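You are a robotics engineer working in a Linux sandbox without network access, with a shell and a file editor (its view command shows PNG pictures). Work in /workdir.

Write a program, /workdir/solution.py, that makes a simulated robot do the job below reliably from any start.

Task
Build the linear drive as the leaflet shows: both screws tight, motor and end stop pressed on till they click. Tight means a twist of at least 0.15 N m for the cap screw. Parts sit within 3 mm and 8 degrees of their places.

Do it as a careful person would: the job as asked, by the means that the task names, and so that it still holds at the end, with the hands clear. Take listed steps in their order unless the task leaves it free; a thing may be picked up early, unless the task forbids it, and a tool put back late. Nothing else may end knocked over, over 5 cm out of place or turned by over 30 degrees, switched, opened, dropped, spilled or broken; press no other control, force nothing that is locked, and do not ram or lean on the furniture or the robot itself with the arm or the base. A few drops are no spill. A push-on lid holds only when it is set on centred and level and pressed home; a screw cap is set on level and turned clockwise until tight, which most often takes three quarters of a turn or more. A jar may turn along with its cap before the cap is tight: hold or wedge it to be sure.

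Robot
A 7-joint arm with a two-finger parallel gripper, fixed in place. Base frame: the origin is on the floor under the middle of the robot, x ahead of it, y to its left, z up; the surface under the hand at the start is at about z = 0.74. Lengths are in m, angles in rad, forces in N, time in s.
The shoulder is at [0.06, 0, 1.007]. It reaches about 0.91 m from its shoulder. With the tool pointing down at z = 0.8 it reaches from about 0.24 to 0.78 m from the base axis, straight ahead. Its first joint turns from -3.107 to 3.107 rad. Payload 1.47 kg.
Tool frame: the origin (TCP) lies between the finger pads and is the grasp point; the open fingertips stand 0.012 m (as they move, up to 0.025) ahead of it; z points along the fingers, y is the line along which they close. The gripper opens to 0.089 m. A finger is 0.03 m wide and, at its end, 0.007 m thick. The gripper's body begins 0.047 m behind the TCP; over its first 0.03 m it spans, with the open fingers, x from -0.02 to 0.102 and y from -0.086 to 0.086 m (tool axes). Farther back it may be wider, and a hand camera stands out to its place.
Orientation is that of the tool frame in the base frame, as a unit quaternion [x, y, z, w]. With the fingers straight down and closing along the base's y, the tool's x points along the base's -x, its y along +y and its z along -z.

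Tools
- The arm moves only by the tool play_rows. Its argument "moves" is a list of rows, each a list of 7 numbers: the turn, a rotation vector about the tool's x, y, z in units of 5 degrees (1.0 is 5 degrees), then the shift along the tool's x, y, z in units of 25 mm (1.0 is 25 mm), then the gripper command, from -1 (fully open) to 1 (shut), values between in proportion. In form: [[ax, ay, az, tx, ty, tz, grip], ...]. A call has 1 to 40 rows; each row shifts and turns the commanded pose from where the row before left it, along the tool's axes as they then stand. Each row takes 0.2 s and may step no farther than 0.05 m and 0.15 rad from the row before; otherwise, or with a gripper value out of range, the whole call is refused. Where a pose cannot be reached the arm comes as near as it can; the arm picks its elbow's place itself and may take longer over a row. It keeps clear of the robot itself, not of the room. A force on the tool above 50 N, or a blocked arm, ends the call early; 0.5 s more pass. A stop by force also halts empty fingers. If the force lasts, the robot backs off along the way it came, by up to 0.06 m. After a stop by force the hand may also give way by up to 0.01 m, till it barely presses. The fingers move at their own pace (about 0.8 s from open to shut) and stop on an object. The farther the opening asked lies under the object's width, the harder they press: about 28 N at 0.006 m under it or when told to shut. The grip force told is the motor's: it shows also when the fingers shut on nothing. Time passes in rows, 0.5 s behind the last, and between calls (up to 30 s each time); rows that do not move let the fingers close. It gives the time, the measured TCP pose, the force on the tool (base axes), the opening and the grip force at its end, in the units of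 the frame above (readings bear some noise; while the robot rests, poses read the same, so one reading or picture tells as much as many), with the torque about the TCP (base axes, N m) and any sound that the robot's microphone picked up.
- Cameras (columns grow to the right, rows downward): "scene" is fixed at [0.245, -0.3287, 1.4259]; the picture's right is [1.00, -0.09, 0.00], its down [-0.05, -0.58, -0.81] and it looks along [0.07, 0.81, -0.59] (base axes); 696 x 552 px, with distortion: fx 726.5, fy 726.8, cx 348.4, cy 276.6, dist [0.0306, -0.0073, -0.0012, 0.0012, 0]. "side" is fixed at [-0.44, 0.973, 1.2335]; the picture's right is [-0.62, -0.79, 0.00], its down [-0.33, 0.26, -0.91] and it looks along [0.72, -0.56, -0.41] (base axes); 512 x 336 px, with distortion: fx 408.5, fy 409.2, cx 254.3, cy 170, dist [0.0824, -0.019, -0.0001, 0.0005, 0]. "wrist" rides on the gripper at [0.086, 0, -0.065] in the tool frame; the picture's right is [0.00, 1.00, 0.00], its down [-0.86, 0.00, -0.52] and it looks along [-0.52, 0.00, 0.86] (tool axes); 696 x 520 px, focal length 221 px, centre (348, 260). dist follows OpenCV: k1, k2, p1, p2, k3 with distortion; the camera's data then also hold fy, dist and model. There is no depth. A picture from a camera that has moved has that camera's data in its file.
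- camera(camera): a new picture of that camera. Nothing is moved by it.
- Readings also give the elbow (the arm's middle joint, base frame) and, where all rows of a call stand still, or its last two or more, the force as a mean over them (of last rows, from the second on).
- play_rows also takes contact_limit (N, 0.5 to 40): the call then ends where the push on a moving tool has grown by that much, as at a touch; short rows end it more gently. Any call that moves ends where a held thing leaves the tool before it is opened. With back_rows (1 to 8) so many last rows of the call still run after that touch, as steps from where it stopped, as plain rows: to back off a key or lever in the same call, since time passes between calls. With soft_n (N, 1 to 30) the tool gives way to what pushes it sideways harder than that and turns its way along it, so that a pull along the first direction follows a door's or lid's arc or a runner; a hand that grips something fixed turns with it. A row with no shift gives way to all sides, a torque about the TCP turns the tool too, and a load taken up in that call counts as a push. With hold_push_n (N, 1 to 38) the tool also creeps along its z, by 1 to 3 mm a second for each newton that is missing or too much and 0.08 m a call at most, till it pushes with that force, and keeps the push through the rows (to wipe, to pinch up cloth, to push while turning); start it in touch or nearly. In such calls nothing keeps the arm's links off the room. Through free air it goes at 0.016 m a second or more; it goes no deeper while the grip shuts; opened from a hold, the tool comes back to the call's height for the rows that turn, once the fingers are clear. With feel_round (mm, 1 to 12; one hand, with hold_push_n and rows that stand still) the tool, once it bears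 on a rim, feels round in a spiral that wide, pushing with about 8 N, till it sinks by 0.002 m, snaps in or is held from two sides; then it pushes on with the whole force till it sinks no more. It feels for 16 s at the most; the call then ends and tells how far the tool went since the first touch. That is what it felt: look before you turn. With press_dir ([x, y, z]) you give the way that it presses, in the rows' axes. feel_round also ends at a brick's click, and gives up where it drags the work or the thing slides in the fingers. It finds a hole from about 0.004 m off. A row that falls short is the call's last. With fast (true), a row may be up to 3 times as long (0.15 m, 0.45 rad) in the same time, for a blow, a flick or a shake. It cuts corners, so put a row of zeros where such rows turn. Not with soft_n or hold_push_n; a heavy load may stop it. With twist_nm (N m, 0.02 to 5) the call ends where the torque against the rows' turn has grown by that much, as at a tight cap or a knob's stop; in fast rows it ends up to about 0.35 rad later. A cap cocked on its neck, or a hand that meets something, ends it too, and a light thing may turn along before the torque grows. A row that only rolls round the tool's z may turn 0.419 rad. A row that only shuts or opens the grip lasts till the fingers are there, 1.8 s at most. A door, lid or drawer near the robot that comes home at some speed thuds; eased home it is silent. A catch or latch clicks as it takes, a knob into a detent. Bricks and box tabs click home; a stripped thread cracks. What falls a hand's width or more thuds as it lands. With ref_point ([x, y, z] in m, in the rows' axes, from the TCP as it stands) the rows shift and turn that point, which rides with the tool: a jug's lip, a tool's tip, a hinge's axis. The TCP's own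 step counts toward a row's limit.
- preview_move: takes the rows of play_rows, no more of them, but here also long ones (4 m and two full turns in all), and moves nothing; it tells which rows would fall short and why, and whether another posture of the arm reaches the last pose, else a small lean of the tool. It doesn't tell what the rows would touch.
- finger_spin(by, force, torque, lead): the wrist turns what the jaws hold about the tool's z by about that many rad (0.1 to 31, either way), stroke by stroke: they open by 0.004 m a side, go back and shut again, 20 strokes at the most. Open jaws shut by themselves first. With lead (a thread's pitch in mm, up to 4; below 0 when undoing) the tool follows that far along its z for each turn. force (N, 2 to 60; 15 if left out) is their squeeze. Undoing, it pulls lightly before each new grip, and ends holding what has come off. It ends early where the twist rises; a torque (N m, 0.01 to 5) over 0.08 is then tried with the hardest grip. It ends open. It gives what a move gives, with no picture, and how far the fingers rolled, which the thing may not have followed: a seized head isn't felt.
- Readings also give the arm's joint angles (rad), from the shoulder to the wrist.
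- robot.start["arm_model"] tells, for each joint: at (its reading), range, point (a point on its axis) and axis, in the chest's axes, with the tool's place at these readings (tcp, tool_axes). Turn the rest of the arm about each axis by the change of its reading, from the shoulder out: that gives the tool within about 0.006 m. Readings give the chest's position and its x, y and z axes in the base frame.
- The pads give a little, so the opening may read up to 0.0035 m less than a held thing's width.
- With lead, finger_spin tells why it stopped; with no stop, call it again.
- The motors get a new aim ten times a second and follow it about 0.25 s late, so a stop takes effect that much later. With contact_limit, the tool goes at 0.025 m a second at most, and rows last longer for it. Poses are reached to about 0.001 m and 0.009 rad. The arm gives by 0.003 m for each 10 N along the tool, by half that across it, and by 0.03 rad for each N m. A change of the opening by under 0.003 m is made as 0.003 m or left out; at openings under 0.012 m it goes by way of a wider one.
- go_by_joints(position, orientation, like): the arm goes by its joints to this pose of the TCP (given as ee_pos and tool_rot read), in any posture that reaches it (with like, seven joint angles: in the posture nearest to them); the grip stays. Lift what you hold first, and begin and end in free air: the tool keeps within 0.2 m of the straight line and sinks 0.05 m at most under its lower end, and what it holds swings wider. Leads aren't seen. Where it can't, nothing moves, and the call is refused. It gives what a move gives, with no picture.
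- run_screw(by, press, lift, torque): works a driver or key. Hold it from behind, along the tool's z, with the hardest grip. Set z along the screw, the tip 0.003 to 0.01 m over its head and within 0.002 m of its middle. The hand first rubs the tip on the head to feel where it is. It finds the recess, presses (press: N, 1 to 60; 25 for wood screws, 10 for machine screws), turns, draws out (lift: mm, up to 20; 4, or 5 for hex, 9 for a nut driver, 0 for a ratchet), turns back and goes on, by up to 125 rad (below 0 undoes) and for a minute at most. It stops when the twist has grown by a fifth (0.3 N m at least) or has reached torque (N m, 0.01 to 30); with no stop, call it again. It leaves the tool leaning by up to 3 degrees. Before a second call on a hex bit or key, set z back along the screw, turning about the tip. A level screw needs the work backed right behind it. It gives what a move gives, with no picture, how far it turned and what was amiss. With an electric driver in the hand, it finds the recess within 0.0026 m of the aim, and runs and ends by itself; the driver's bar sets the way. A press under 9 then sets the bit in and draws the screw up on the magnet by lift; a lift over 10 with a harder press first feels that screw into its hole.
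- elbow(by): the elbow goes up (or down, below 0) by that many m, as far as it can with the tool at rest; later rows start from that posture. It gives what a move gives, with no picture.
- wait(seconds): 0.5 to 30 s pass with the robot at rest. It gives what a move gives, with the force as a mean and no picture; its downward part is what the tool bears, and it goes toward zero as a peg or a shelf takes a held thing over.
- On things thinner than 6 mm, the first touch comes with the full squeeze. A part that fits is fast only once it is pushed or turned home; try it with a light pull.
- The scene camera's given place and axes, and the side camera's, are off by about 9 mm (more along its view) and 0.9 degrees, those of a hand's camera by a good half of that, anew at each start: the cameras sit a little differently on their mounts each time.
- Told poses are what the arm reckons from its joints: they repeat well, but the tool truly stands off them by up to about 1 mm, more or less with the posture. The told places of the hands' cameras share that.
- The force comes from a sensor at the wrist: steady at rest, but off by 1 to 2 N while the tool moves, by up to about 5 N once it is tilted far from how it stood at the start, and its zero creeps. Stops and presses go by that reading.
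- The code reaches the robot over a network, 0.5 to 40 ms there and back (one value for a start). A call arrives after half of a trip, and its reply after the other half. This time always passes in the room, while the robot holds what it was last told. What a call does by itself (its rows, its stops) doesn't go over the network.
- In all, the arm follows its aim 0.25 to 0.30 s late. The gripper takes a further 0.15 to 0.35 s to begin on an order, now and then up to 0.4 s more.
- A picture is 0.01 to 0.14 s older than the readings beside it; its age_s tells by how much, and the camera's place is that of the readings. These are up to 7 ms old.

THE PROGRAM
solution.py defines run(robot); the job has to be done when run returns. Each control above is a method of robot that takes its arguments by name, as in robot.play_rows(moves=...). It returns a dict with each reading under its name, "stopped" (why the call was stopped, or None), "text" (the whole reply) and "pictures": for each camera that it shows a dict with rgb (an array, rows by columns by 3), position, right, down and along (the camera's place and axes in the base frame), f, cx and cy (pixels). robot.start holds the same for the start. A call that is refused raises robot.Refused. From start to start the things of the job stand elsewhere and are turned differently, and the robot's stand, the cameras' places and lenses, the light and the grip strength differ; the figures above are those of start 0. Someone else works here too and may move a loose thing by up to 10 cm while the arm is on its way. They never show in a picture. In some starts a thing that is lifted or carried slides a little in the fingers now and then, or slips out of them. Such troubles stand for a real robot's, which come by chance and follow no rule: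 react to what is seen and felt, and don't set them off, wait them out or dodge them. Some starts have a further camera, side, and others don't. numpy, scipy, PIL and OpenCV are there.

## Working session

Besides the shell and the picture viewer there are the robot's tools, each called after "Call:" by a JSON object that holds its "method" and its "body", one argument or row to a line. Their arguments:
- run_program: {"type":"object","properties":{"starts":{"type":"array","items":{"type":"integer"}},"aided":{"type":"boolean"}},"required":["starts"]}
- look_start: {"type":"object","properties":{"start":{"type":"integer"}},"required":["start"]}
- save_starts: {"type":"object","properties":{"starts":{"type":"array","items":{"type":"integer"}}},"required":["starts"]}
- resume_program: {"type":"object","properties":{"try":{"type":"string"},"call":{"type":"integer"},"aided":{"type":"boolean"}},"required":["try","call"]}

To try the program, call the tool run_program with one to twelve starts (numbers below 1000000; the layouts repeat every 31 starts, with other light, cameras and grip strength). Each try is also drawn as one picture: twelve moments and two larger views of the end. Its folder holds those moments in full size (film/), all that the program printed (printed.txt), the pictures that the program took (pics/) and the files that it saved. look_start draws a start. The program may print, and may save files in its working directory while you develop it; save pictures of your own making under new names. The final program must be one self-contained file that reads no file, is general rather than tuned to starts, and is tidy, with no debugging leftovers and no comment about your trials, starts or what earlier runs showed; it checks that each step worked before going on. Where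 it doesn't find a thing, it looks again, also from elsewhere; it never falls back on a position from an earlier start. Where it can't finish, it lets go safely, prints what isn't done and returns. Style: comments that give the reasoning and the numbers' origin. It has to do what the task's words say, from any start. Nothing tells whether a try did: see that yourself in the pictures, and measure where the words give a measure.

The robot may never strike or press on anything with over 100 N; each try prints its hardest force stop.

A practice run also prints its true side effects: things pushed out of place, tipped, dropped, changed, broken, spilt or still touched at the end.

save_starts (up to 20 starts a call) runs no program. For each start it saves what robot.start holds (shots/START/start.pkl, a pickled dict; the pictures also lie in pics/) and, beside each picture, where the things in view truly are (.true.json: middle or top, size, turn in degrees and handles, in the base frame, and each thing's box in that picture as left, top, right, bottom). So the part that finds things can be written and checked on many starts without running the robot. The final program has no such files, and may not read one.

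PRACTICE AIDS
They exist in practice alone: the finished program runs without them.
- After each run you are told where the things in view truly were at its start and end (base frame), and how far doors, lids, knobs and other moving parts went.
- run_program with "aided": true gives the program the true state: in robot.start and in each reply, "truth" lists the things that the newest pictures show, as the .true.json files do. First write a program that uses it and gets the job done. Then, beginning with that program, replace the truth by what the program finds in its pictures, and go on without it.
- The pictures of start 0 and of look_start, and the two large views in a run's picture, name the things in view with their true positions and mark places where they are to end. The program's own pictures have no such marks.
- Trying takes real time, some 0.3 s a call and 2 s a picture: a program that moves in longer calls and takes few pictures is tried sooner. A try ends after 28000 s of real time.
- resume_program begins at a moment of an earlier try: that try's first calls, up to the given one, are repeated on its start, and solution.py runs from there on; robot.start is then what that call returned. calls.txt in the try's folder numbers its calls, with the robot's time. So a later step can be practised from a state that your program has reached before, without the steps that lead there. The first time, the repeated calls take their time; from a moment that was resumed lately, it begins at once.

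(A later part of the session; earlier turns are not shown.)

```bash
cd /workdir && cat src/a_base.py src/b_arm.py src/e_bench.py
```

```text
"""Builds the linear drive of the leaflet.

Every part and fixture has a shape. Laying these shapes on the hand camera's pictures tells where the things are, and
the same shapes tell which grips and ways leave room for the hand. Parts go in by feel, and each step is checked by
touch, sound or a picture; a part that has slipped or has been moved is found again, set upright and taken anew.
"""
import collections
import contextlib
import functools
import itertools

import cv2
import numpy as np
from scipy.optimize import least_squares
from scipy.spatial import ConvexHull
from scipy.spatial.transform import Rotation

MM = 1e-3
DEG = np.pi / 180
TABLE = 0.74                        # height of the bench top, from the task
UP = np.array([0.0, 0.0, 1.0])
inv, norm = np.linalg.inv, np.linalg.norm


class Trouble(Exception):
    """A step went wrong in a way that a fresh look and another try may mend."""


class Stuck(Exception):
    """The job can't be finished."""


# ---------------------------------------------------------------- poses (4 x 4 matrices, also in stacks)

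def wrap(angle, period=2 * np.pi):
    return (angle + period / 2) % period - period / 2


def heading(angle):
    return np.stack([np.cos(angle), np.sin(angle), np.zeros_like(angle, dtype=float)], -1)


def pose(place=(0, 0, 0), turn=(0, 0, 0)):
    """The pose with this origin and this rotation vector."""
    place, turn = np.broadcast_arrays(np.asarray(place, float), np.asarray(turn, float))
    out = np.zeros(place.shape[:-1] + (4, 4))
    out[..., :3, :3] = Rotation.from_rotvec(turn.reshape(-1, 3).copy()).as_matrix().reshape(out[..., :3, :3].shape)
    out[..., :3, 3] = place
    out[..., 3, 3] = 1
    return out


def upright(place, yaw=0.0):
    return pose(place, np.multiply.outer(yaw, UP))


def tool_pose(place, yaw, lean=0.0):
    """Fingers down with the camera side toward yaw; a lean over 0 lifts the camera side."""
    return upright(place, yaw) @ np.diag([1.0, -1, -1, 1]) @ pose(turn=np.multiply.outer(lean, [0, 1, 0]))


def shifted(frame, by):
    return pose(by) @ frame


def apply(frame, points):
    return np.asarray(points, float) @ np.swapaxes(frame[..., :3, :3], -1, -2) + (
        frame[..., None, :3, 3] if frame.ndim > 2 else frame[:3, 3])


def yaw_of(frame):
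    return np.arctan2(frame[..., 1, 0], frame[..., 0, 0])


def tilt_of(frame):
    return np.arccos(np.clip(frame[..., 2, 2], -1, 1))


def turn_of(matrix):
    return Rotation.from_matrix(matrix[..., :3, :3]).as_rotvec()


def unit(vectors):
    return vectors / (norm(vectors, axis=-1, keepdims=True) + 1e-12)


# ---------------------------------------------------------------- the arm

OPEN = 0.0887                       # widest opening, as the gripper reads it


def fingertip(opening):
    """How far the tips stand ahead of the TCP: the fingers swing on 55 mm links (12 mm open, 25 mm at most)."""
    return np.sqrt(0.055 ** 2 - (opening / 2 - 0.0089) ** 2) - 0.030


class Arm:
    """The arm's readings, its kinematics, and moves to poses in the base frame."""

    def __init__(self, robot):
        self.robot = robot
        model = robot.start["arm_model"]
        chest = np.array(robot.start["chest position"])
        self.zero, self.limits = np.array(model["at"]), np.array(model["range"])
        self.pivots = np.array(model["point"]) + chest
        self.axes = np.array(model["axis"]) / norm(model["axis"], axis=1)[:, None]
        self.home = pose(chest + model["tcp"], turn_of(np.array(model["tool_axes"]).T))
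        self.opening = OPEN
        self.laden = 0.0                            # the width of what the fingers hold
        self.heard = ""
        self.note(robot.start)

    def note(self, reply):
        self.reply = reply
        self.pose = pose(reply["ee_pos"], Rotation.from_quat(reply["tool_rot"]).as_rotvec())
        self.joints = np.array(reply["joint angles"])
        self.force = np.array(reply.get("mean force", reply["ft_force"]))
        self.width = reply["gripper_width"]
        self.heard += str(reply.get("heard") or "") + " "
        if self.laden and (self.width < self.laden - 4 * MM or "left the tool" in (reply["stopped"] or "")):
            self.laden = 0.0
            raise Trouble("a part has slipped out of the fingers")
        return reply["stopped"]

    def bearing(self, place):
        """The direction from the shoulder to a place."""
        away = place - self.pivots[0]
        return np.arctan2(away[..., 1], away[..., 0])

    def chain(self, joints):
        """Tool poses, joint places and joint axes for a stack of joint angles."""
        frame = np.tile(np.eye(4), (len(joints), 1, 1))
        pivots, axes = [], []
        for pivot, axis, angle in zip(self.pivots, self.axes, (joints - self.zero).T):
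            pivots.append(frame[:, :3, :3] @ pivot + frame[:, :3, 3])
            axes.append(frame[:, :3, :3] @ axis)
            frame = frame @ pose(pivot, np.outer(angle, axis)) @ pose(-pivot)
        return frame @ self.home, np.stack(pivots, 1), np.stack(axes, 1)

    def solve(self, targets, seed=None):
        """Joint angles for a stack of tool poses, and what each posture costs (infinite: out of reach).

        The spare joint keeps the elbow on top, and swings it only to keep the wrist's joints off their stops.
        """
        count = len(targets)
        if seed is None:                            # the wrist may be straight or rolled either way
            rolls = np.repeat([0.0, -1.5, 1.5], count)
            targets = np.tile(targets, (3, 1, 1))
            joints = np.tile([0, 0.3, 0, 1.7, 0, 0.8, 0], (3 * count, 1))
            joints[:, 0], joints[:, 4] = self.bearing(targets[:, :3, 3]), rolls
            joints[:, 6] = wrap(joints[:, 0] - yaw_of(targets) - rolls)
        else:
            joints = np.broadcast_to(seed, (count, 7)).copy()
        for _ in range(18):
            tool, pivots, axes = self.chain(joints)
            miss = np.c_[targets[:, :3, 3] - tool[:, :3, 3], turn_of(targets @ inv(tool)) * 0.3]
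            jacobian = np.concatenate([np.cross(axes, tool[:, None, :3, 3] - pivots), axes * 0.3], 2)
            over = joints - np.clip(joints, self.limits[:, 0] + 0.5, self.limits[:, 1] - 0.5)
            pull = 9 * over + joints * [0, 0, 1, 0, 0.03, 0, 0]
            stiff = 9 * (over != 0) + np.array([0.3, 0.3, 1, 0.3, 0.3, 0.3, 0.3])
            gram = jacobian @ np.swapaxes(jacobian, 1, 2) + 1e-5 * stiff[..., None] * np.eye(7)
            step = np.linalg.solve(gram, jacobian @ miss[..., None] - 1e-5 * pull[..., None])[..., 0]
            joints += step * np.minimum(1, 0.5 / abs(step).max(1, keepdims=True, initial=1e-9))
        # The arm is stretched straight at 0.4 rad of joint 4; nearer than 0.3 rad to that it follows badly.
        good = (norm(miss, axis=1) < MM) & (abs(over).max(1) < 0.35) & (joints[:, 3] > 0.7) & (abs(joints[:, 2]) < 1)
        good &= joints[:, 1] > -1.4                 # leaning back farther, it folds onto itself
        cost = np.where(good, (pull * joints).sum(1) / 3 + np.maximum(1.1 - joints[:, 3], 0), np.inf)
        best = np.argmin(cost.reshape(-1, count), 0) * count + np.arange(count)
        return joints[best], cost[best]

    def play(self, rows, **options):
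        grip = float(np.clip(1 - 2 * self.opening / OPEN, -1, 1))
        return self.note(self.robot.play_rows(moves=[[*map(float, row), grip] for row in rows], **options))

    def line(self, target, step=0.03, **options):
        """Go straight to a pose in steps of that length and come to rest; tells why it stopped short, if it did."""
        change = inv(self.pose) @ target
        shift, turn = change[:3, 3], turn_of(change)
        count = int(np.clip(np.ceil(max(norm(shift) / step, norm(turn) / 0.1)), 1, 39))
        rows = [np.r_[turn / count / (5 * DEG), pose(turn=-turn * i / count)[:3, :3] @ shift / count / 0.025]
                for i in range(count)]
        return self.play(rows + [np.zeros(6)], **options)

    def reach(self, target):
        """The same through free air, unless the tool is there already."""
        return self.line(target) if norm((target - self.pose)[:3, 3]) > 2 * MM else None

    def rise(self, by, step=0.03, **options):
        return self.line(shifted(self.pose, UP * by), step, **options)

    def bear_down(self, force, steps):
        """Push straight down with that force, however the tool leans, while it makes these steps in the base frame."""
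        axes = self.pose[:3, :3]
        return self.play(np.c_[0 * steps, steps @ axes / 0.025], hold_push_n=force, press_dir=(-UP @ axes).tolist())

    def home_in(self, target, point=(0, 0, 0), **options):
        """Go to a pose, and mend what is left at that point of the tool's frame: aims come in steps of 0.7 mm."""
        for _ in range(4):
            miss = norm((apply(target, point) - apply(self.pose, point)) * [1, 1, 0.5])
            if miss < 0.35 * MM and norm(turn_of(target @ inv(self.pose))) < 0.6 * DEG:
                break
            if stopped := self.line(target, **options):
                return stopped

    def jump(self, joints):
        """Go by the joints, which also puts the elbow where solve wants it."""
        target = self.chain(joints[None])[0][0]
        quaternion = Rotation.from_matrix(target[:3, :3]).as_quat()
        return self.note(self.robot.go_by_joints(position=target[:3, 3].tolist(), orientation=quaternion.tolist(),
                                                 like=joints.tolist()))

    def grip(self, opening):
        self.opening = min(max(opening, 0.0), OPEN)
        return self.play([np.zeros(6)] * 2)


# ---------------------------------------------------------------- ways to hold a part

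YAWS = np.arange(0, 360, 15)
PAD = 15.5                          # half the width of a finger pad, mm
SLACK = 10 * MM                     # how much wider than a part the fingers stand while they come and go
TALL, SAG = ("key", "spindle", "motor"), 18         # held so deep that they can slide that many mm and yet stay
# Tool poses in a part's frame that hold it across that width, and how much each is disliked.
Grips = collections.namedtuple("Grips", "width tools dislike")
# One of them with the fingers' opening, the number of the place to go to, and the joint angles at both ends.
Way = collections.namedtuple("Way", "cost width opening tool place take put")


def grips(width, height, leans, yaws=YAWS, x=0.0, ahead=None, bite=4.0, dislike=0.0):
    """Grips on an upright part (mm, degrees), for all these yaws and leans; the first lean is the best liked.

    The pads' lowest corner stands height over the part's foot, and ahead mm from the upright line through x; unless
    told, so far that this line enters the pads bite mm higher up.
    """
    yaw, lean = grid(yaws, leans).T * DEG
    side = np.where(lean > 0, -1, 1)
    ahead = np.minimum(PAD, bite / np.tan(abs(lean) + 1e-6)) if ahead is None else ahead
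    turned = tool_pose((0, 0, 0), yaw, lean)
    corner = turned[:, :3, 0] * PAD * side[:, None] + turned[:, :3, 2] * fingertip(width * MM) / MM
    tools = shifted(turned, ([x, 0, height] + (side * ahead)[:, None] * heading(yaw) - corner) * MM)
    return Grips(width * MM, tools, dislike + 0.6 * abs(lean - lean[0]))


class Pinch:
    """Where a part can be held, however it lies: across that width, on a line at x from height low to high (mm).

    The pads stay between the heights of window, which keeps them off wider parts of it. The line and the hand's
    yaws are meant in the part's frame, or in a frame that is given in that.
    """

    def __init__(self, width, low, high, window=(-np.inf, np.inf), yaws=YAWS, x=0.0, frame=np.eye(4)):
        self.width, self.window = width * MM, np.array(window) * MM
        self.line = apply(frame, np.linspace((x, 0, low), (x, 0, high), int(high - low) + 1) * MM)
        self.turns = pose(turn=turn_of(frame)) @ tool_pose((0, 0, 0), *grid(yaws, np.arange(-180, 180, 7.5)).T * DEG)

    def grips(self, thing, goal):
        """For each turn of the hand that suits the thing now and at its goal: the grip with the longest contact,
        and for tight spots those at either edge of the pads."""
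        now = thing.pose
        tip, half = fingertip(self.width), (self.width + SLACK) / 2 + 7 * MM
        corners = grid([-PAD * MM, PAD * MM], [-half, half], [tip - 0.03, tip])
        spots = grid(np.arange(-24, 25) * MM, [0], tip + np.arange(-24, 9) * MM)     # of the line's middle
        tools, dislikes = [], []
        for turned in self.turns:
            tilts, skew = np.pi - tilt_of(np.array([now, goal]) @ turned), abs((now @ turned)[2, 1])
            if tilts.max() > 62 * DEG or skew > 0.45:           # the hand's body or one finger would meet the bench
                continue
            tries = shifted(turned, self.line.mean(0) - spots @ turned[:3, :3].T)
            line, pads = apply(inv(tries), self.line), apply(tries, corners)
            contact = ((abs(line[..., 0]) < (PAD - 2) * MM) & (abs(line[..., 2] - tip + 0.017) < 0.016)).sum(1)
            free = (pads[..., 2].min(1) > self.window[0]) & (pads[..., 2].max(1) < self.window[1])
            for where in (now, goal):
                free &= apply(where, pads)[..., 2].min(1) > TABLE + MM
            worth = np.where(free & (contact >= 4), contact - 100 * norm(spots - [0, 0, tip - 0.012], axis=1), -np.inf)
            for pull in (0, -2, 2):
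                best = np.argmax(worth + pull * spots[:, 0] / MM)
                if np.isfinite(worth[best]) and self.unhindered(thing, tries[best], goal):
                    tools.append(tries[best])
                    dislikes.append(0.3 * (tilts ** 2).sum() + skew + 4 / contact[best] + abs(pull))
        return Grips(self.width, np.reshape(tools, (-1, 4, 4)), np.array(dislikes))

    def unhindered(self, thing, tool, goal):
        """Whether the hand gets past the part itself as it comes down on it, closes, and leaves it at its goal."""
        points = thing.shape.skin(thing.shape.width / 12)
        passing = [points - up * height for up in (thing.pose[2, :3], goal[2, :3]) for height in (0.01, 0.025, 0.045)]
        return all(distance([Thing("hand", tool, hand_shape(round(opening / MM)))], spots, MM).min() > 0
                   for opening, spots in ((self.width + 3 * MM, points), (self.width + SLACK, np.vstack(passing))))


def cages(thing):
    """Pinches across a thing's whole outline as it lies, from every side. Such a grip may turn it as it closes."""
    found = []
    for yaw in np.arctan2(thing.pose[1, 2], thing.pose[0, 2]) + np.arange(0, 180, 22.5) * DEG:
        frame = inv(thing.pose) @ upright(thing.middle, yaw)
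        hull = apply(inv(frame), np.vstack(thing.shape.hulls)) / MM
        (_, left, low), (_, right, high) = hull.min(0), hull.max(0)
        if (right - left) * MM + SLACK < OPEN:
            centred = frame @ pose((0, (left + right) / 2 * MM, 0))
            found.append(Pinch(right - left, low, high, yaws=(0, 180), frame=centred))
    return found


# ---------------------------------------------------------------- getting about, looking and gripping

@functools.cache
def hand_points(opening):
    """Points on the hand, and the berth each needs: none at the fingertips, 5 mm from the knuckles on."""
    points = np.vstack([hand_shape(opening).skin(0.01), hand_shape(opening).rims[0]])
    return points, np.interp(points[:, 2] - fingertip(opening * MM), [-0.05, -0.012], [5 * MM, 0])


class Bench:
    """What stands where, and how the hand gets about among it."""

    def __init__(self, robot):
        self.robot, self.arm = robot, Arm(robot)
        self.told_mount = self.mount = inv(self.arm.pose) @ camera_pose(robot.start["pictures"]["wrist"])
        self.things = [Thing("robot", pose([*self.arm.pivots[0][:2], TABLE]))]
        self.things[0].fixed = True
        self.floor = 0.95                           # till the bench has been seen: over the spindle's top
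        self.top = None                             # the bench top's outline
        self.held = self.hold = self.likeness = None        # the thing in the hand, its pose there, and its look
        self.opening = OPEN                         # how far the fingers open to let go of it
        self.strayed = []                           # things that are not where they were believed to be

    def others(self, *these):
        return [thing for thing in self.things if thing not in these]

    @staticmethod
    def expect(stopped):
        if stopped:
            raise Trouble("the hand met something")

    # -- room for the hand

    def outline(self, opening=None):
        """Points on the hand and the berth each needs: empty at that opening, or as it is now, with what it holds."""
        points, berth = hand_points(round(min(opening or self.arm.width, OPEN) / MM))
        if self.held and not opening:
            load = apply(self.hold, self.held.shape.skin(self.held.shape.size / 12))
            if self.held.name in TALL:
                load = np.vstack([load, load + (0, 0, SAG * MM)])
            points, berth = np.vstack([points, load]), np.r_[berth, np.zeros(len(load))]
        return points, berth

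    def clearance(self, tools, joints, opening=None, skip=()):
        """For a stack of tool poses, the room at the fingertips and the room round all else; below 0 it collides."""
        points, berth = self.outline(opening)
        things, points = self.others(*skip), apply(tools, points)
        room = distance(things, points.reshape(-1, 3), 0.025).reshape(len(tools), -1) - berth
        height = points[..., 2] - self.floor - berth
        room = np.minimum(room, np.where((berth > 0) | (opening is None), height, np.where(height > 0, 1, -1)))
        # The wrist and forearm, as balls of 6 cm radius from the flange to the elbow.
        pivots = self.arm.chain(joints)[1]
        balls = np.concatenate([apply(tools, [[0, 0, -0.2], [0, 0, -0.24]]),
                                np.linspace(pivots[:, 5], pivots[:, 3], 6, axis=1)], 1)
        links = np.minimum(distance([t for t in things if t.name != "robot"], balls.reshape(-1, 3), 0.1),
                           balls[..., 2].ravel() - TABLE + 0.01).reshape(len(tools), -1).min(1) - 0.06
        return room[:, berth == 0].min(1), np.minimum(room[:, berth > 0].min(1), links)

    def rate(self, tools, opening, rise, skip=()):
        """What it costs to come down to each of these poses from rise above, and the joint angles there."""
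        flat = tools.reshape(-1, 4, 4)
        _, first, back = np.unique(flat.round(4) + 0.0, axis=0, return_index=True, return_inverse=True)
        joints, cost = self.arm.solve(flat[first])
        heights = np.linspace(0, rise, int(rise / 0.03) + 2)
        for height in heights:
            alive = np.flatnonzero(np.isfinite(cost))
            for some in np.array_split(alive, len(alive) // 40 + 1) if len(alive) else ():
                raised = shifted(flat[first[some]], UP * height)
                angles, strain = self.arm.solve(raised, joints[some])
                room = np.array(self.clearance(raised, angles, opening, skip))
                crowding = (np.clip(1 - room / 0.012, 0, 1) ** 2).sum(0)
                sight = apply(raised, np.linspace(self.mount[:3, 3], (0.025, 0, 0), 12)).reshape(-1, 3)
                blind = (distance(self.others(*skip), sight, 0.01) < 6 * MM).reshape(len(some), -1).any(1)
                cost[some] += np.where(room.min(0) > 0, (strain + crowding + blind) / len(heights), np.inf)
        back = back.reshape(tools.shape[:-2])
        return cost[back], joints[back]

    def lowest(self, tools):
        """How high the lowest point of the hand and its load is."""
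        return apply(tools, self.outline()[0])[..., 2].min(-1)

    def routes(self, target):
        """Ways to a pose as chains of poses, the best first: up, across to a spot by the target, up, and over it.

        A load is kept low for as much of the way as can be, so that it comes to no harm if it slips.
        """
        arm, found = self.arm, []
        now, then = self.lowest(arm.pose), self.lowest(target)
        inward = -heading(arm.bearing(target[:3, 3]))
        asides = [np.zeros(3), 0.05 * inward, 0.12 * inward]
        if self.held:
            asides += [*0.08 * heading(YAWS[::2] * DEG), *0.14 * heading(YAWS[::2] * DEG)]
        for level in self.floor + np.array([0.025, 0.045, 0.07, 0.095, 0.125, 0.16, 0.21, 0.26]):
            for drawn in (0, 0.08):
                up = shifted(arm.pose, UP * max(level - now, 0) - drawn * heading(arm.bearing(arm.pose[:3, 3])))
                over = shifted(target, UP * max(level - then, 0))
                for aside in asides:
                    via = shifted(target if aside.any() else over, aside + UP * (level - then) * aside.any())
                    chain = np.array([arm.pose, up, via, shifted(over, aside), over, target])
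                    heights = chain[:, 2, 3] + np.repeat([now - arm.pose[2, 3], then - target[2, 3]], [2, 4])
                    risk = (heights[1:] + heights[:-1]) / 2 - TABLE + 0.03 if self.held else 1
                    legs = norm(np.diff(chain[:, :3, 3], axis=0), axis=1)
                    found.append(((legs * risk).sum() * (1 + 5 * drawn), chain))
        return [chain for _, chain in sorted(found, key=lambda pair: pair[0])]

    def hops(self, chain, joints):
        """Joint angles that take the hand across from the second pose of a chain to its third, and the room left."""
        arm = self.arm
        ends, cost = arm.solve(chain[1:], np.array([arm.joints] + [joints] * 4))
        if not np.isfinite(cost[1:]).all() or norm(arm.chain(ends[:1])[0][0] - chain[1]) > 2 * MM:
            return None, -1
        # The joints give the hand's turn on the way; its place follows an arc round the shoulder.
        count = int(abs((ends[1] - ends[0]) * [2, 1, 1, 1, 1, 1, 0.7]).max() / 0.8) + 1
        seeds = np.linspace(ends[0], ends[1], count + 1)
        tools, places = arm.chain(seeds)[0], chain[1:3, :3, 3]
        bearing, reach, low = np.linspace(*np.c_[np.unwrap(arm.bearing(places)), norm(
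            (places - arm.pivots[0])[:, :2], axis=1), self.lowest(chain[1:3])], count + 1).T
        tools[:, :2, 3] = (arm.pivots[0] + reach[:, None] * heading(bearing))[:, :2]
        stops, cost = arm.solve(shifted(tools, np.outer(low - self.lowest(tools), UP)), seeds)
        stops = np.where(np.isfinite(cost)[:, None] & (abs(stops - seeds).max(1, keepdims=True) < 0.7), stops, seeds)
        stops[[0, -1]] = ends[:2]
        swing = np.linspace(stops[:-1], stops[1:], 9, axis=1).reshape(-1, 7)
        room = np.min(self.clearance(arm.chain(swing)[0], swing))
        # The straight legs may be as tight as the places where the way begins and ends.
        for start, end, angles in ((chain[0], chain[1], ends[0]), (chain[5], chain[4], ends[4]),
                                   (chain[4], chain[3], ends[3]), (chain[3], chain[2], ends[2])):
            if room > 4 * MM and norm(end - start) > MM:
                leg = shifted(start, np.linspace(0, (end - start)[:3, 3], 10))
                tight = np.min(self.clearance(leg, np.tile(angles, (10, 1))), 0)
                room = room if tight.min() > min(tight[0], 6 * MM) - 2 * MM else min(room, tight.min())
        return stops[1:], room

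    def travel(self, target, joints):
        """Go to a pose and a posture like these joint angles, on the first route that leaves 12 mm of room."""
        arm, best = self.arm, (4 * MM, None, None)
        for chain in self.routes(target):
            stops, room = self.hops(chain, joints)
            best = max(best, (room, chain, stops), key=lambda route: route[0])
            if room > 0.012:
                break
        _, chain, stops = best
        if chain is None:
            raise Trouble("there is no free way for the hand")
        self.expect(arm.reach(chain[1]))
        for angles in stops:
            try:
                self.expect(arm.jump(angles))
            except self.robot.Refused:              # rows may still follow the same path
                for stop in arm.chain(np.linspace(arm.joints, angles, 5)[1:])[0]:
                    self.expect(arm.line(stop))
        arm.play([np.zeros(6)])
        for stop in chain[3:]:
            self.expect(arm.reach(stop))
        if norm(arm.pose - target) > 0.05 or norm((arm.pose - target)[:3, 3]) > 6 * MM:
            raise Trouble("the arm has fallen short")

    # -- looking

    def shoot(self, picture=None):
        picture = picture or self.robot.camera(camera="wrist")["pictures"]["wrist"]
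        # The camera's axes are told with one more digit than the tool's turn.
        tool = self.arm.pose = pose(self.arm.pose[:3, 3], turn_of(camera_pose(picture) @ inv(self.told_mount)))
        shot = Shot(picture, tool, self.mount, [Thing("hand", tool, hand_shape(round(self.arm.width / MM)))])
        for thing in self.others(*self.strayed):    # bare bench where a thing stood: someone has moved it
            if not thing.fixed and norm(thing.middle - shot.camera[:3, 3]) < 0.4:
                spots = apply(thing.pose, thing.shape.skin(thing.shape.width / 8, -MM))
                if (shot.look_up(spots) == 0).mean() > 0.6:
                    self.strayed.append(thing)
        return shot

    def lose(self, thing, why):
        if thing not in self.strayed:
            self.strayed.append(thing)
        raise Trouble(why)

    def views(self, point, reach, count, leans=(5, 30, -15), seen=(), skip=()):
        """Shots of a point from reach away, from directions that differ; the point lies clear of the fingers."""
        yaw, lean = grid(YAWS, leans).T * DEG
        tools = tool_pose((0, 0, 0), yaw, lean)
        tools = shifted(tools, point - apply(tools, apply(self.mount, [[0, -0.2 * reach, reach]]))[:, 0])
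        eyes = (tools @ self.mount)[:, :3, 3]
        sight = np.linspace(point, eyes, 24, axis=1)[:, 4:].reshape(-1, 3)
        cost, joints = self.rate(tools, self.arm.width + 0.02, 0.02)
        cost += 2 * (distance(self.others(*skip), sight, 0.01) < 5 * MM).reshape(len(tools), -1).any(1)
        shots = []
        while len(shots) < count and np.isfinite(cost).any():
            alike = sum(np.exp(-(norm(eyes - s.camera[:3, 3], axis=1) / (0.7 * reach)) ** 2) for s in [*seen, *shots])
            best = np.argmin(cost + 0.08 * abs(joints - self.arm.joints).max(1) + 1.5 * alike)
            cost[best] = np.inf
            with contextlib.suppress(Trouble):
                self.travel(tools[best], joints[best])
                shots.append(self.shoot())
        return shots

    # -- gripping

    def pick(self, thing, way):
        """Take a thing that way and lift it clear. It is measured anew on the way down."""
        arm, others = self.arm, self.others(thing)
        arm.grip(way.opening)
        self.travel(shifted(thing.pose @ way.tool, UP * 0.05), way.take)
        seen = Thing(thing.name, thing.pose)
        share = settle(seen, [self.shoot()], others, 5 * MM)
        if self.strayed:
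            raise Trouble(f"the {self.strayed[0].name} has been moved")
        # A low camera tells distance and yaw badly: they stay as seen from above, or have to be seen so anew.
        low, aside, change = arm.pose[2, 0] < -0.4, arm.pose[:3, 1], seen.middle - thing.middle
        if share > 0.45 and not (low and norm(change) > 4 * MM):
            thing.pose = shifted(thing.pose, aside * (change @ aside) * [1, 1, 0]) if low else seen.pose
        elif not thing.checked:
            self.lose(thing, f"the {thing.name} is not where it was")
        target, thing.checked = thing.pose @ way.tool, False
        self.expect(arm.home_in(shifted(target, UP * 0.045)))
        arm.line(target, 5 * MM, contact_limit=4)
        if arm.pose[2, 3] - target[2, 3] > 2 * MM:
            arm.rise(0.05)
            self.lose(thing, f"the fingers met something on their way to the {thing.name}")
        arm.grip(0)
        if not -4.5 * MM < arm.width - way.width < 3 * MM:      # the pads give by up to 3.5 mm
            arm.grip(way.opening)
            arm.rise(0.05)
            self.lose(thing, f"the fingers did not close on the {thing.name}")
        # The fingers have drawn the thing to their middle; the picture tells what is left of that.
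        self.things.remove(thing)
        shot, hold = self.shoot(), inv(arm.pose) @ thing.pose
        thing.pose = arm.pose @ shifted(hold, [0, -(hold @ way.tool)[1, 3], 0])
        across = pose(thing.middle, turn_of(arm.pose @ pose(turn=(0, 0, np.pi / 2))))
        fit(thing, [shot], others, free=(1, 0, 0, 0, 0, 0), pivot=across)
        self.held, self.hold, self.likeness = thing, inv(arm.pose) @ thing.pose, Likeness(shot, thing, others)
        self.opening, arm.laden = way.opening, arm.width
        points = apply(thing.pose, thing.shape.skin(thing.shape.width / 8))
        clear = (h for h in np.arange(0.02, 0.2, 0.01) if distance(others, points + UP * h, 0.01).min() > 6 * MM)
        self.expect(arm.rise(next(clear, 0), 0.01))

    def check_hold(self):
        """Take a shot, and follow the held thing if it has slid."""
        shot = self.shoot()
        self.hold = self.likeness.follow(self.hold, shot)
        return shot

    def let_go(self):
        thing, self.held, self.arm.laden = self.held, None, 0.0
        thing.pose = self.arm.pose @ self.hold
        self.things.append(thing)
        self.arm.grip(self.opening)
        return thing
```

```bash
cd /workdir && cat src/f_work.py
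```

```text
# ---------------------------------------------------------------- fetching parts, and mending mishaps

# Where parts can be held to move them out of a tight spot or to set them upright again.
PINCHES = {
    "black bearing": [Pinch(35, 0, 11)],
    "gear": [Pinch(33.8, 12, 23, (12.5, np.inf)), Pinch(74, 0, 12)],
    "pinion": [Pinch(19.6, 12, 24, (12.5, np.inf)), Pinch(39, 0, 12)],
    "spindle": [Pinch(16, 74, 86, (62, np.inf)), Pinch(16, 110, 150, (62, np.inf))],    # its weight acts at 80
    "cover": [Pinch(51.4, 5, 15, (5.5, np.inf), x=SPINDLE_AXIS), Pinch(44.6, 5, 11, (5.5, np.inf), x=PINION_AXIS)],
    "screw": [Pinch(13, 13, 21)],
    "key": [Pinch(18, 89, 105, yaws=(0, 180)), Pinch(76, 92, 102, yaws=(90, 270)), Pinch(6.4, 55, 80, (45, 85))],
    "orange bearing": [Pinch(42, 0, 12)],
    "ring": [Pinch(46, 0, 10)],
    "half nut": [Pinch(30, 0, 24, yaws=(0, 180), x=1.5), Pinch(14.9, 0, 24, yaws=(90, 270), x=7.5)],
    "carriage": [Pinch(40, 0, 33), Pinch(40, 23, 33, (22.3, np.inf)), Pinch(55, 13, 21, yaws=(0, 180))],
    "motor": [Pinch(37.2, 32, 60, (25, np.inf))],
    "end stop": [Pinch(26, 0, 16)],
}
# Parts that would topple on the bench go into a socket: its stand, x, floor and depth in mm.
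SOCKETS = {"spindle": ("spindle stand", 0, 5, 42), "key": ("key stand", 0, 4, 40),
           "motor": ("spindle stand", 70, 7.5, 16)}
SQUAT = ("black bearing", "orange bearing", "ring", "gear", "pinion", "end stop")      # these drop flat from 30 degrees
# A round of pictures: the camera's place in the housing's frame, yaw from the arm's bearing, lean.
ROUND = [(-0.3, -0.15, 70, 15), (-0.3, 0.08, 0, 25), (-0.1, 0.1, 20, 25), (-0.1, -0.12, 110, 0), (0, -0.02, 0, 25),
         (0.1, -0.12, -110, 0), (0.1, 0.1, -20, 25), (0.3, 0.08, 0, 25), (0.3, -0.15, -70, 15), (0, -0.17, 0, 30)]
# What is tried when a part catches: two rings of offsets, a little over an aim's step apart; turns to either side,
# enough to cover the 60 degrees of a hexagon; and shifts along the pads, for a long part that has swung between them.
NUDGES = [np.zeros(3)] + [radius * MM * heading(angle) for radius, count in ((0.9, 5), (1.8, 7))
                          for angle in np.arange(count) * 4 * np.pi / count + radius]
TWISTS = [0, *np.outer(range(1, 8), [1, -1]).ravel()]
SLIDES = np.outer([2.2, 4.4, 6.6, 8.8], [MM, -MM]).ravel()
SPINDLE_FOOT = TABLE + 0.012


class Seat:
    """Where a part may go: places in the frame of a base thing, and how it gets in, in mm, degrees and N.

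    It comes down from rise over them, meets its mate at entry, and goes on with at most that push till it is short
    of them. A part with teeth or flats is turned in steps of twist if it catches. A threaded one passes the spindle.
    """

    def __init__(self, base, places, entry, rise=0, short=0, push=5, twist=0, threaded=False, play=4.5, slack=2.7):
        self.base, self.places, self.push, self.twist, self.threaded = base, places, push, twist * DEG, threaded
        self.play, self.slack = play * MM, slack * MM           # how far aside and how high a seated part may seem
        self.entry, self.rise, self.short = entry * MM, max(rise, entry + 12) * MM, short * MM

    @property
    def goals(self):
        return self.base.pose @ self.places

    def holds(self, thing):
        """Whether a thing sits here."""
        off = inv(self.goals) @ thing.pose
        turned = abs(yaw_of(off)).min() if thing.shape.period > 1 else 0
        return (norm(off[0, :2, 3]) < self.play and abs(off[0, 2, 3]) < self.slack
                and max(tilt_of(off[0]), turned) < self.play / 0.04)


class Work(Bench):
    """Finds parts, takes them to their seats, and puts right what goes wrong on the way."""

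    def __init__(self, robot):
        super().__init__(robot)
        self.housing = self.guide = None            # the guide is what the assembly's place is read from
        self.built = []
        self.lean = np.zeros(3)                     # how far the built-in spindle's axis strays for each m of height
        self.matches = []                           # what close looks have shown of the thing sought, with scores
        self.hints = []                             # poses that the thing in the hand may drop into
        self.failed = []                            # tool poses of grips that led to nothing
        self.moving = []                            # parts that were moved out of the way for the present one

    def the(self, name):
        return next(thing for thing in self.things if thing.name == name)

    def add(self, thing, fixed=False):
        thing.fixed = fixed
        self.things.append(thing)
        return thing

    def persist(self, attempt, count=24):
        """Call attempt till it gives something, each time with an empty hand and all things where they are known."""
        reason, self.failed = "nothing helped", []
        for _ in range(count):
            try:
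                if self.arm.laden:
                    self.put_aside()
                elif self.held:                     # it has slipped, and the fingers may have shut on the spindle
                    self.strayed.insert(0, self.let_go())
                while self.strayed:
                    self.look_again(self.strayed[0])
                if result := attempt():
                    return result
            except Trouble as trouble:
                print(f"Trying again: {trouble}.")
                reason = trouble
        raise Stuck(reason)

    # -- finding parts

    def high_view(self, place, turn, lean):
        """A shot from high over a place, or as near to it as the arm reaches; none if it can't."""
        bearing = self.arm.bearing(place)
        tool = tool_pose((0, 0, 1.0), bearing + turn * DEG, lean * DEG)
        places = place - np.outer(np.arange(12) * 0.02, heading(bearing))
        tools = shifted(tool, (places - apply(tool, self.mount[:3, 3])) * [1, 1, 0])
        cost, joints = self.rate(tools, self.arm.width + MM, 0)
        best = np.argmax(np.isfinite(cost))
        with contextlib.suppress(Trouble):
            if np.isfinite(cost[best]):
                self.travel(tools[best], joints[best])
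                return [self.shoot()]
        return []

    def look_round(self, aside=0.0):
        """Shots of the whole bench, from its nearer end on; aside shifts them all toward the robot and outward."""
        ends = [apply(self.housing.pose, (x, y, 0)) for x, y, *_ in (ROUND[0], ROUND[-2])]
        order = ROUND[::1 if np.argmin(norm(ends - self.arm.pose[:3, 3], axis=1)) == 0 else -1]
        return [shot for x, y, turn, lean in order
                for shot in self.high_view(apply(self.housing.pose, (x * (1 + 5 * aside), y - aside, 0)), turn, lean)]

    def look_closely(self, guess, likely=False):
        """The thing at about the place of this guess, however it lies; none if near shots don't show it there."""
        size = guess.shape.size
        self.add(guess, True)                       # to keep the hand off it
        shots = self.views(guess.middle, max(0.16, 1.25 * size), 3, (-20, 0, 20, 45), skip=[guess])
        self.things.remove(guess)
        if shots:
            search = Search(guess.name, shots, self.things, guess.middle, max(0.015, size / 3), self.top)
            score, found = search.closely(guess.pose)
            score += 0.2 * (likely or guess.name == "spindle")  # a thread blurs the edges
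            self.socket(found)
            self.matches.append((score, found))
            found.checked = score > SURE - 0.05
            return found if found.checked else None

    def socket(self, thing):
        """If a thing's top is over its socket, it leans there about its foot, which pictures hardly show."""
        for seat in self.resting_places(thing) if thing.name in SOCKETS else ():
            foot, length = seat.goals[0, :3, 3], UP * thing.shape.high[2]
            axis = apply(thing.pose, length) - foot
            if norm(axis - length) < 0.015:
                yaw = yaw_of(seat.base.pose) + wrap(yaw_of(thing.pose) - yaw_of(seat.base.pose), np.pi)
                thing.pose = pose(foot, np.cross(UP, unit(axis))) @ upright((0, 0, 0), yaw)

    def seek(self, name, shots, centre, radius, tilts=(0, 90, 180)):
        """The thing in these shots, if they show it. All but sure matches on the bare bench get a closer look."""
        matches = Search(name, shots, self.things, centre, radius, self.top).roughly(stances(name, tilts))
        matches.sort(key=lambda match: 0.2 * (norm((match[1].middle - centre)[:2]) / radius) ** 2 - match[0])
        for score, guess in matches[:3]:
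            if score > SURE and guess.upright and guess.bottom < TABLE + MM and 180 not in tilts:
                settle(guess, shots, self.things, 2 * MM, spin=guess.shape.size < 0.1)
                return guess
            if score > 0.6 and (found := self.look_closely(guess, score > 1)):
                return found

    def find(self, name, looks):
        """Take these looks in turn till one shows the thing. Dark on dark scores little, so in the end the best fair
        match will do: the fingers will tell if it is wrong."""
        self.matches = [(0.85, None)]
        found = next(filter(None, (look() for look in looks)), None) or max(self.matches, key=lambda pair: pair[0])[1]
        if not found:
            raise Stuck(f"the {name} is nowhere to be seen")
        return found

    def look_again(self, thing):
        """Find a thing that has been moved or has fallen: where it may have dropped in, near by, then all round."""
        arm, last, name = self.arm, np.r_[thing.middle[:2], TABLE + 0.02], thing.name
        self.strayed.remove(thing)
        self.things.remove(thing)
        arm.rise(max(TABLE + thing.shape.size + 0.04 - arm.pose[2, 3], 0.03), 0.01, contact_limit=10)
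        hints = [hint for hint in self.hints if norm((apply(hint, thing.shape.middle) - last)[:2]) < 0.03]
        reach = 0.22 + 0.6 * thing.shape.size
        below = [Search(name, [], self.things, last, 0).rested(np.eye(4), last[None] + by)[0]
                 for by in (0, *0.035 * heading(np.arange(4) * np.pi / 2))]
        tries = [*[functools.partial(self.look_closely, Thing(name, hint)) for hint in hints],
                 lambda: self.seek(name, self.views(last, reach, 2, (25, 5)), last, 0.2),
                 lambda: self.look_closely(Thing(name, below[0])),      # white on metal, say, shows only by its edges
                 lambda: self.seek(name, self.look_round(), last, 0.6),
                 *[functools.partial(self.look_closely, Thing(name, where)) for where in below[1:]],
                 lambda: self.seek(name, self.look_round(0.06), last, 0.9)]
        found = self.find(name, tries)
        thing.pose, thing.checked, self.hints = found.pose, found.checked, []
        self.things.append(thing)

    def align(self, shots):
        """The housing has a millimetre of play in its nest: follow it, and with it all that is built in."""
        seen = Thing(self.guide.name, self.guide.pose)
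        others = self.others(self.guide) + ([Thing(self.held.name, self.arm.pose @ self.hold)] if self.held else [])
        share, count = fit(seen, shots, others, 1.5 * MM)
        change = seen.pose @ inv(self.guide.pose)
        if share > 0.5 and count > 100 and norm(seen.middle - self.guide.middle) < 2.5 * MM:
            for thing in self.built:
                thing.pose = change @ thing.pose

    # -- planning

    def plan(self, thing, choices, seat, then=0.0):
        """The cheapest Way to take a thing to a seat with one of these Grips, or None; then is each place's toll."""
        best, goals = None, shifted(seat.goals, UP * seat.short)
        for (slack, dislike), grip in itertools.product([(SLACK, 0), (SLACK / 2, 1.5)], choices):
            if len(grip.tools) and not (best and best.cost < 2 + dislike):
                tools, opening = thing.pose @ grip.tools, grip.width + slack
                take, take_joints = self.rate(tools, opening, 0.05, [thing])
                take += dislike + grip.dislike + sum(norm(tools - failed, axis=(1, 2)) < 0.6 for failed in self.failed)
                ways = [way for way in np.argsort(take)[:40] if np.isfinite(take[way])]
                if ways:
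                    put, put_joints = self.rate(goals[:, None] @ grip.tools[ways], opening, seat.rise, [thing])
                    cost = put + take[ways] + np.c_[then] + 0.08 * abs(put_joints - take_joints[ways]).max(2)
                    place, i = np.unravel_index(np.argmin(cost), cost.shape)
                    if cost[place, i] < (best.cost if best else np.inf):
                        best = Way(cost[place, i], grip.width, opening, grip.tools[ways[i]], place,
                                   take_joints[ways[i]], put_joints[place, i])
        return best

    def suited(self, thing, choices, seat, count):
        """Of these Grips, the best few with which the hand has room at a seat."""
        goals, found = shifted(seat.goals, UP * seat.short)[:, None], []
        for width, tools, dislike in (grip for grip in choices if len(grip.tools)):
            cost = self.rate(goals @ tools, width + SLACK, seat.rise, [thing])[0].min(0) + dislike
            if best := [way for way in np.argsort(cost)[:count] if np.isfinite(cost[way])]:
                found.append(Grips(width, tools[best], cost[best]))
        return found

    def resting_places(self, thing, tilt=0.0, roll=0.0):
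        """Seats to leave a thing at, so tilted and rolled: its socket, or spots with room round them, well in reach."""
        if thing.name in SOCKETS and not tilt:
            stand, x, floor, depth = SOCKETS[thing.name]
            # The key goes back as it stood; once it has fallen, there is no telling its handle's ends apart.
            yaws = YAWS if thing.name != "key" else YAWS[::12 if tilt_of(thing.pose) > 1 else 24]
            return [Seat(self.the(stand), upright(np.array([x, 0, floor]) * MM, yaws * DEG), depth, depth + 12 + SAG,
                         play=10, slack=depth / 4)]
        spots = apply(self.housing.pose, grid(np.arange(-0.44, 0.45, 0.02), np.arange(-0.24, 0.17, 0.02), [0]))
        reach = norm((spots - self.arm.pivots[0])[:, :2], axis=1)
        room = distance(self.others(thing), spots + UP * 3 * MM, 0.2) - thing.shape.size / 2
        worth = (np.minimum(room, 0.07) - 0.3 * abs(reach - 0.5) - 0.03 * norm(spots - thing.middle, axis=1)
                 + np.minimum(inside(self.top, spots), 0.12))
        chosen = []
        for i in np.argsort(-worth):
            if room[i] > 0.015 and len(chosen) < 6 and all(norm(spots[i] - other) > 0.06 for other in chosen):
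                chosen.append(spots[i])
        axis = unit(np.cross(thing.pose[:3, 2], UP) + 1e-3 * thing.pose[:3, 1])     # its high side stays high
        stance = Thing(thing.name, pose(turn=axis * (tilt_of(thing.pose) - tilt)) @ thing.pose @ pose(turn=UP * roll))
        places = upright((0, 0, 0), YAWS * DEG) @ shifted(stance.pose, -np.r_[stance.middle[:2], stance.bottom])
        return [Seat(Thing("nest", pose(spot)), places, 20, slack=20) for spot in chosen]    # any touch is the bench

    def shift(self, thing, wanted=()):
        """Set a thing down elsewhere, upright or nearer to that, and so that one of the wanted Grips can take it."""
        tilt = tilt_of(thing.pose)
        if thing.shape.period < 1 and tilt > 6 * DEG:           # of a round thing, call the high side x
            thing.pose = thing.pose @ upright((0, 0, 0), np.arctan2(thing.pose[2, 1], thing.pose[2, 0]))
        pinches, on_its_face = PINCHES[thing.name], thing.name == "half nut" and thing.pose[2, 0] > 0.8
        stages = [(True, 0.0, 0.0, pinches), (thing.name in SQUAT and tilt > 45 * DEG, 30 * DEG, 0.0, pinches),
                  (tilt > 115 * DEG, 90 * DEG, 0.0, pinches),
                  (tilt > 150 * DEG, 120 * DEG, 0.0, pinches),                  # from there it topples onto its side
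                  *[(on_its_face, tilt, roll * DEG, cages(thing)) for roll in (90, -90)],     # it rolls onto its back
                  (tilt > 6 * DEG, min(tilt, 100 * DEG), 0.0, pinches),         # at least into the open, as it lies
                  (tilt > 6 * DEG, tilt, 0.0, cages(thing))]
        for _, lean, roll, pinches in (stage for stage in stages if stage[0]):
            seats = self.resting_places(thing, lean, roll)
            choices = [pinch.grips(thing, seats[0].goals[0]) for pinch in pinches] if seats else []
            for seat in seats:
                then = np.min([(self.rate(seat.goals[:, None] @ grip.tools, grip.width + SLACK, 0.05, [thing])[0]
                                + grip.dislike).min(1) for grip in wanted], 0) if wanted else 0.0
                if way := self.plan(thing, choices, seat, then):
                    self.fetch(thing, way, seat)
                    self.place(way, seat)
                    if tilt > 6 * DEG:              # it may have toppled or rolled
                        self.strayed.append(thing)
                    return
            wanted = self.suited(thing, choices, seats[0], 40) if seats and not lean and thing.name not in SQUAT else ()
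        self.clear_way(thing, [Grips(grip.width, thing.pose @ grip.tools, 0) for grip in choices], 0.05)

    def clear_way(self, thing, choices, rise):
        """Move a loose part aside that keeps the hand from all of these poses; they are Grips in the base frame."""
        loose = [t for t in self.others(thing) if not t.fixed and t.name not in ("key", "spindle")]
        for width, tools, _ in choices:
            cost = self.rate(tools, width + SLACK, rise, [thing, *loose])[0] if len(tools) else [np.inf]
            for other in loose if np.isfinite(cost).any() else ():
                rest = [t for t in loose if t is not other]
                if np.isinf(self.rate(tools[[np.argmin(cost)]], width + SLACK, rise, [thing, *rest])[0][0]):
                    if other not in self.moving:
                        self.moving.append(other)
                        return self.shift(other)
        self.lose(thing, f"the hand has no room for the {thing.name}")

    # -- moving parts

    def fetch(self, thing, way, seat):
        self.failed.append(thing.pose @ way.tool)
        self.hints = [thing.pose]
        self.pick(thing, way)
        self.hints.append(seat.goals[way.place])

    def place(self, way, seat, finish=None):
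        """Take the held part to a seat and leave it there; gives the shots taken as the hand withdraws."""
        arm = self.arm
        self.travel(shifted(seat.goals[way.place] @ inv(self.hold), UP * seat.rise), way.put)
        shot = self.check_hold()
        if seat.base is self.housing:
            self.align([shot])
        self.insert(seat, way.place)
        self.held.fixed = bool(finish and finish())
        self.let_go()
        shots = [self.shoot()]
        arm.rise(max(seat.rise, 0.04) + 0.01, 5 * MM, contact_limit=8)
        return shots + [self.shoot()]

    def hover(self, tools, opening, rise, parts, dislike=0.0):
        """Bring the empty fingers, that far open, to rise over the best of these poses at built-in parts; gives it."""
        cost, joints = self.rate(tools, opening, rise, parts)
        if np.isinf(cost).all():
            self.clear_way(parts[0], [Grips(opening - SLACK, tools, 0)], rise)
            raise Trouble(f"the hand had no room at the {parts[0].name}")
        best = np.argmin(cost + dislike)
        self.arm.grip(opening)
        self.travel(shifted(tools[best], UP * rise), joints[best])
        self.expect(self.arm.home_in(shifted(tools[best], UP * rise)))
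        return tools[best]

    def put_aside(self):
        """Set the held part down, upright or as it lay. It may be caught somewhere, so it is first drawn up."""
        self.arm.rise(0.03, 0.01, contact_limit=10)
        self.check_hold()
        for seat in self.resting_places(self.held) + self.resting_places(self.held, tilt_of(self.held.pose) + 1e-6):
            cost, joints = self.rate(seat.goals @ inv(self.hold), self.opening, seat.rise)
            if np.isfinite(cost).any():
                best = np.argmin(cost + 0.08 * abs(joints - self.arm.joints).max(1))
                self.hints, thing = [seat.goals[best]], self.held
                self.place(Way(0, 0, 0, None, best, None, joints[best]), seat)
                self.strayed.append(thing)
                return
        raise Stuck(f"there is no room to set the {self.held.name} down")

    def insert(self, seat, place):
        """Lower the held part into a seat by feel. If it catches, it is lifted off and tried a little differently."""
        arm, goal = self.arm, seat.goals[place]
        along = heading(yaw_of(goal @ inv(self.hold)))
        nudges = [NUDGES[0], *np.outer(SLIDES, along), *NUDGES[1:]] if seat.entry > 0.03 else NUDGES

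        def tool(height):
            lean = self.lean * (goal[2, 3] + height - SPINDLE_FOOT) * (seat.threaded and height > slow)
            turned = goal @ upright((0, 0, 0), TWISTS[twist] * seat.twist)
            return shifted(turned, UP * height + nudges[nudge] + lean) @ inv(self.hold)

        def height_now():
            return (arm.pose @ self.hold)[2, 3] - goal[2, 3]

        def sound():
            """A picture can miss that a long, shiny part has slid: its foot feels that on the rim of its hole."""
            arm.rise(seat.rise - height_now(), 5 * MM, contact_limit=8)
            self.expect(arm.line(shifted(tool(seat.rise), 0.01 * arm.pose[:3, 1]), contact_limit=8))
            if arm.rise(seat.entry - seat.rise - 6 * MM, 2 * MM, contact_limit=4):
                self.hold = inv(arm.pose) @ shifted(arm.pose @ self.hold, UP * (seat.entry - height_now()))

        slow, end, nudge, twist = seat.entry + 4 * MM, seat.short - (1.5 * MM if seat.short else seat.slack), 0, 0
        sounded = seat.entry < 0.03
        while nudge < len(nudges) and twist < len(TWISTS):
            self.expect(arm.home_in(tool(height_now()), self.hold[:3, 3], contact_limit=12))
            if height_now() < slow + 2 * MM or not (arm.line(tool(slow), 5 * MM, contact_limit=4)
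                                                    or arm.home_in(tool(slow), self.hold[:3, 3], contact_limit=6)):
                arm.rise(end - height_now(), MM if seat.push < 4 else 2 * MM, contact_limit=seat.push)
            if height_now() >= seat.short + seat.slack:
                self.check_hold()
            if height_now() < seat.short + seat.slack:
                return
            entered = height_now() < seat.entry - 6 * MM
            if entered and not sounded:
                sounded = True
                sound()
            elif entered and seat.twist and height_now() > 0.015:               # the flats don't meet
                twist += 1
            else:
                nudge += 1
                twist = nudge % 5 if seat.entry < 0.02 else twist
            self.expect(arm.rise(3 * MM))
        raise Trouble(f"the {self.held.name} won't go home")

    def inspect(self, thing, seat, shots):
        """Whether these shots show a part in its seat; if they don't, it is looked for."""
        self.align(shots)
        tries = [Thing(thing.name, shifted(thing.pose, UP * high * MM)) for high in (0, 4)]
        turn = 15 * DEG * (thing.name == "carriage")            # only its small pins show how it is turned
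        shares = [fit(seen, shots, self.others(thing), 2 * MM, turn, (1, 1, 1, 0, 0, thing.shape.period > 0))[0]
                  for seen in tries]
        share, seen = shares[0], tries[int(shares[1] > shares[0] + 0.05)]
        if share > 0.45 and seat.holds(seen) and thing not in self.strayed:
            return True
        self.strayed = [thing, *(other for other in self.strayed if other is not thing)]
        self.hints = [(seen if share > 0.45 else thing).pose]
        self.look_again(thing)
        return thing.checked and seat.holds(thing)

    def install(self, name, seat, choices, midway=None, finish=None):
        """Fetch a part with one of these Grips and leave it in a seat.

        midway and finish are done while it is held; finish tells whether the part is known to be home.
        """
        def attempt():
            loose = [t for t in self.things if t.name == name and not t.fixed]
            for thing in loose if not midway else ():
                if thing.checked and seat.holds(thing):         # it has slipped right into place
                    return thing
            ways = [self.plan(t, choices, seat) if tilt_of(t.pose) < 6 * DEG else None for t in loose]
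            thing, way = min(zip(loose, ways), key=lambda pair: pair[1].cost if pair[1] else 99 + tilt_of(pair[0].pose))
            if not way:
                return self.prepare(thing, choices, seat)
            self.fetch(thing, way, seat)
            if midway:
                midway()
            shots = self.place(way, seat, finish)
            thing.pose = shifted(thing.pose, UP * (seat.goals[0, 2, 3] - thing.pose[2, 3]))
            return (thing.fixed or self.inspect(thing, seat, shots)) and thing

        self.moving = []
        thing = self.persist(attempt)
        thing.pose, thing.fixed = seat.goals[np.argmin(abs(yaw_of(inv(seat.goals) @ thing.pose)))], True
        self.built += [thing] * (seat.base is self.housing)
        return thing

    def prepare(self, thing, choices, seat):
        """No grip suits both where a part is and its seat: make room at the seat, or move the part."""
        if wanted := self.suited(thing, choices, seat, 6):
            self.shift(thing, wanted)
        else:
            goals = shifted(seat.goals, UP * seat.short)[:, None]
            self.clear_way(thing, [Grips(g.width, (goals @ g.tools).reshape(-1, 4, 4), 0) for g in choices], seat.rise)
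```

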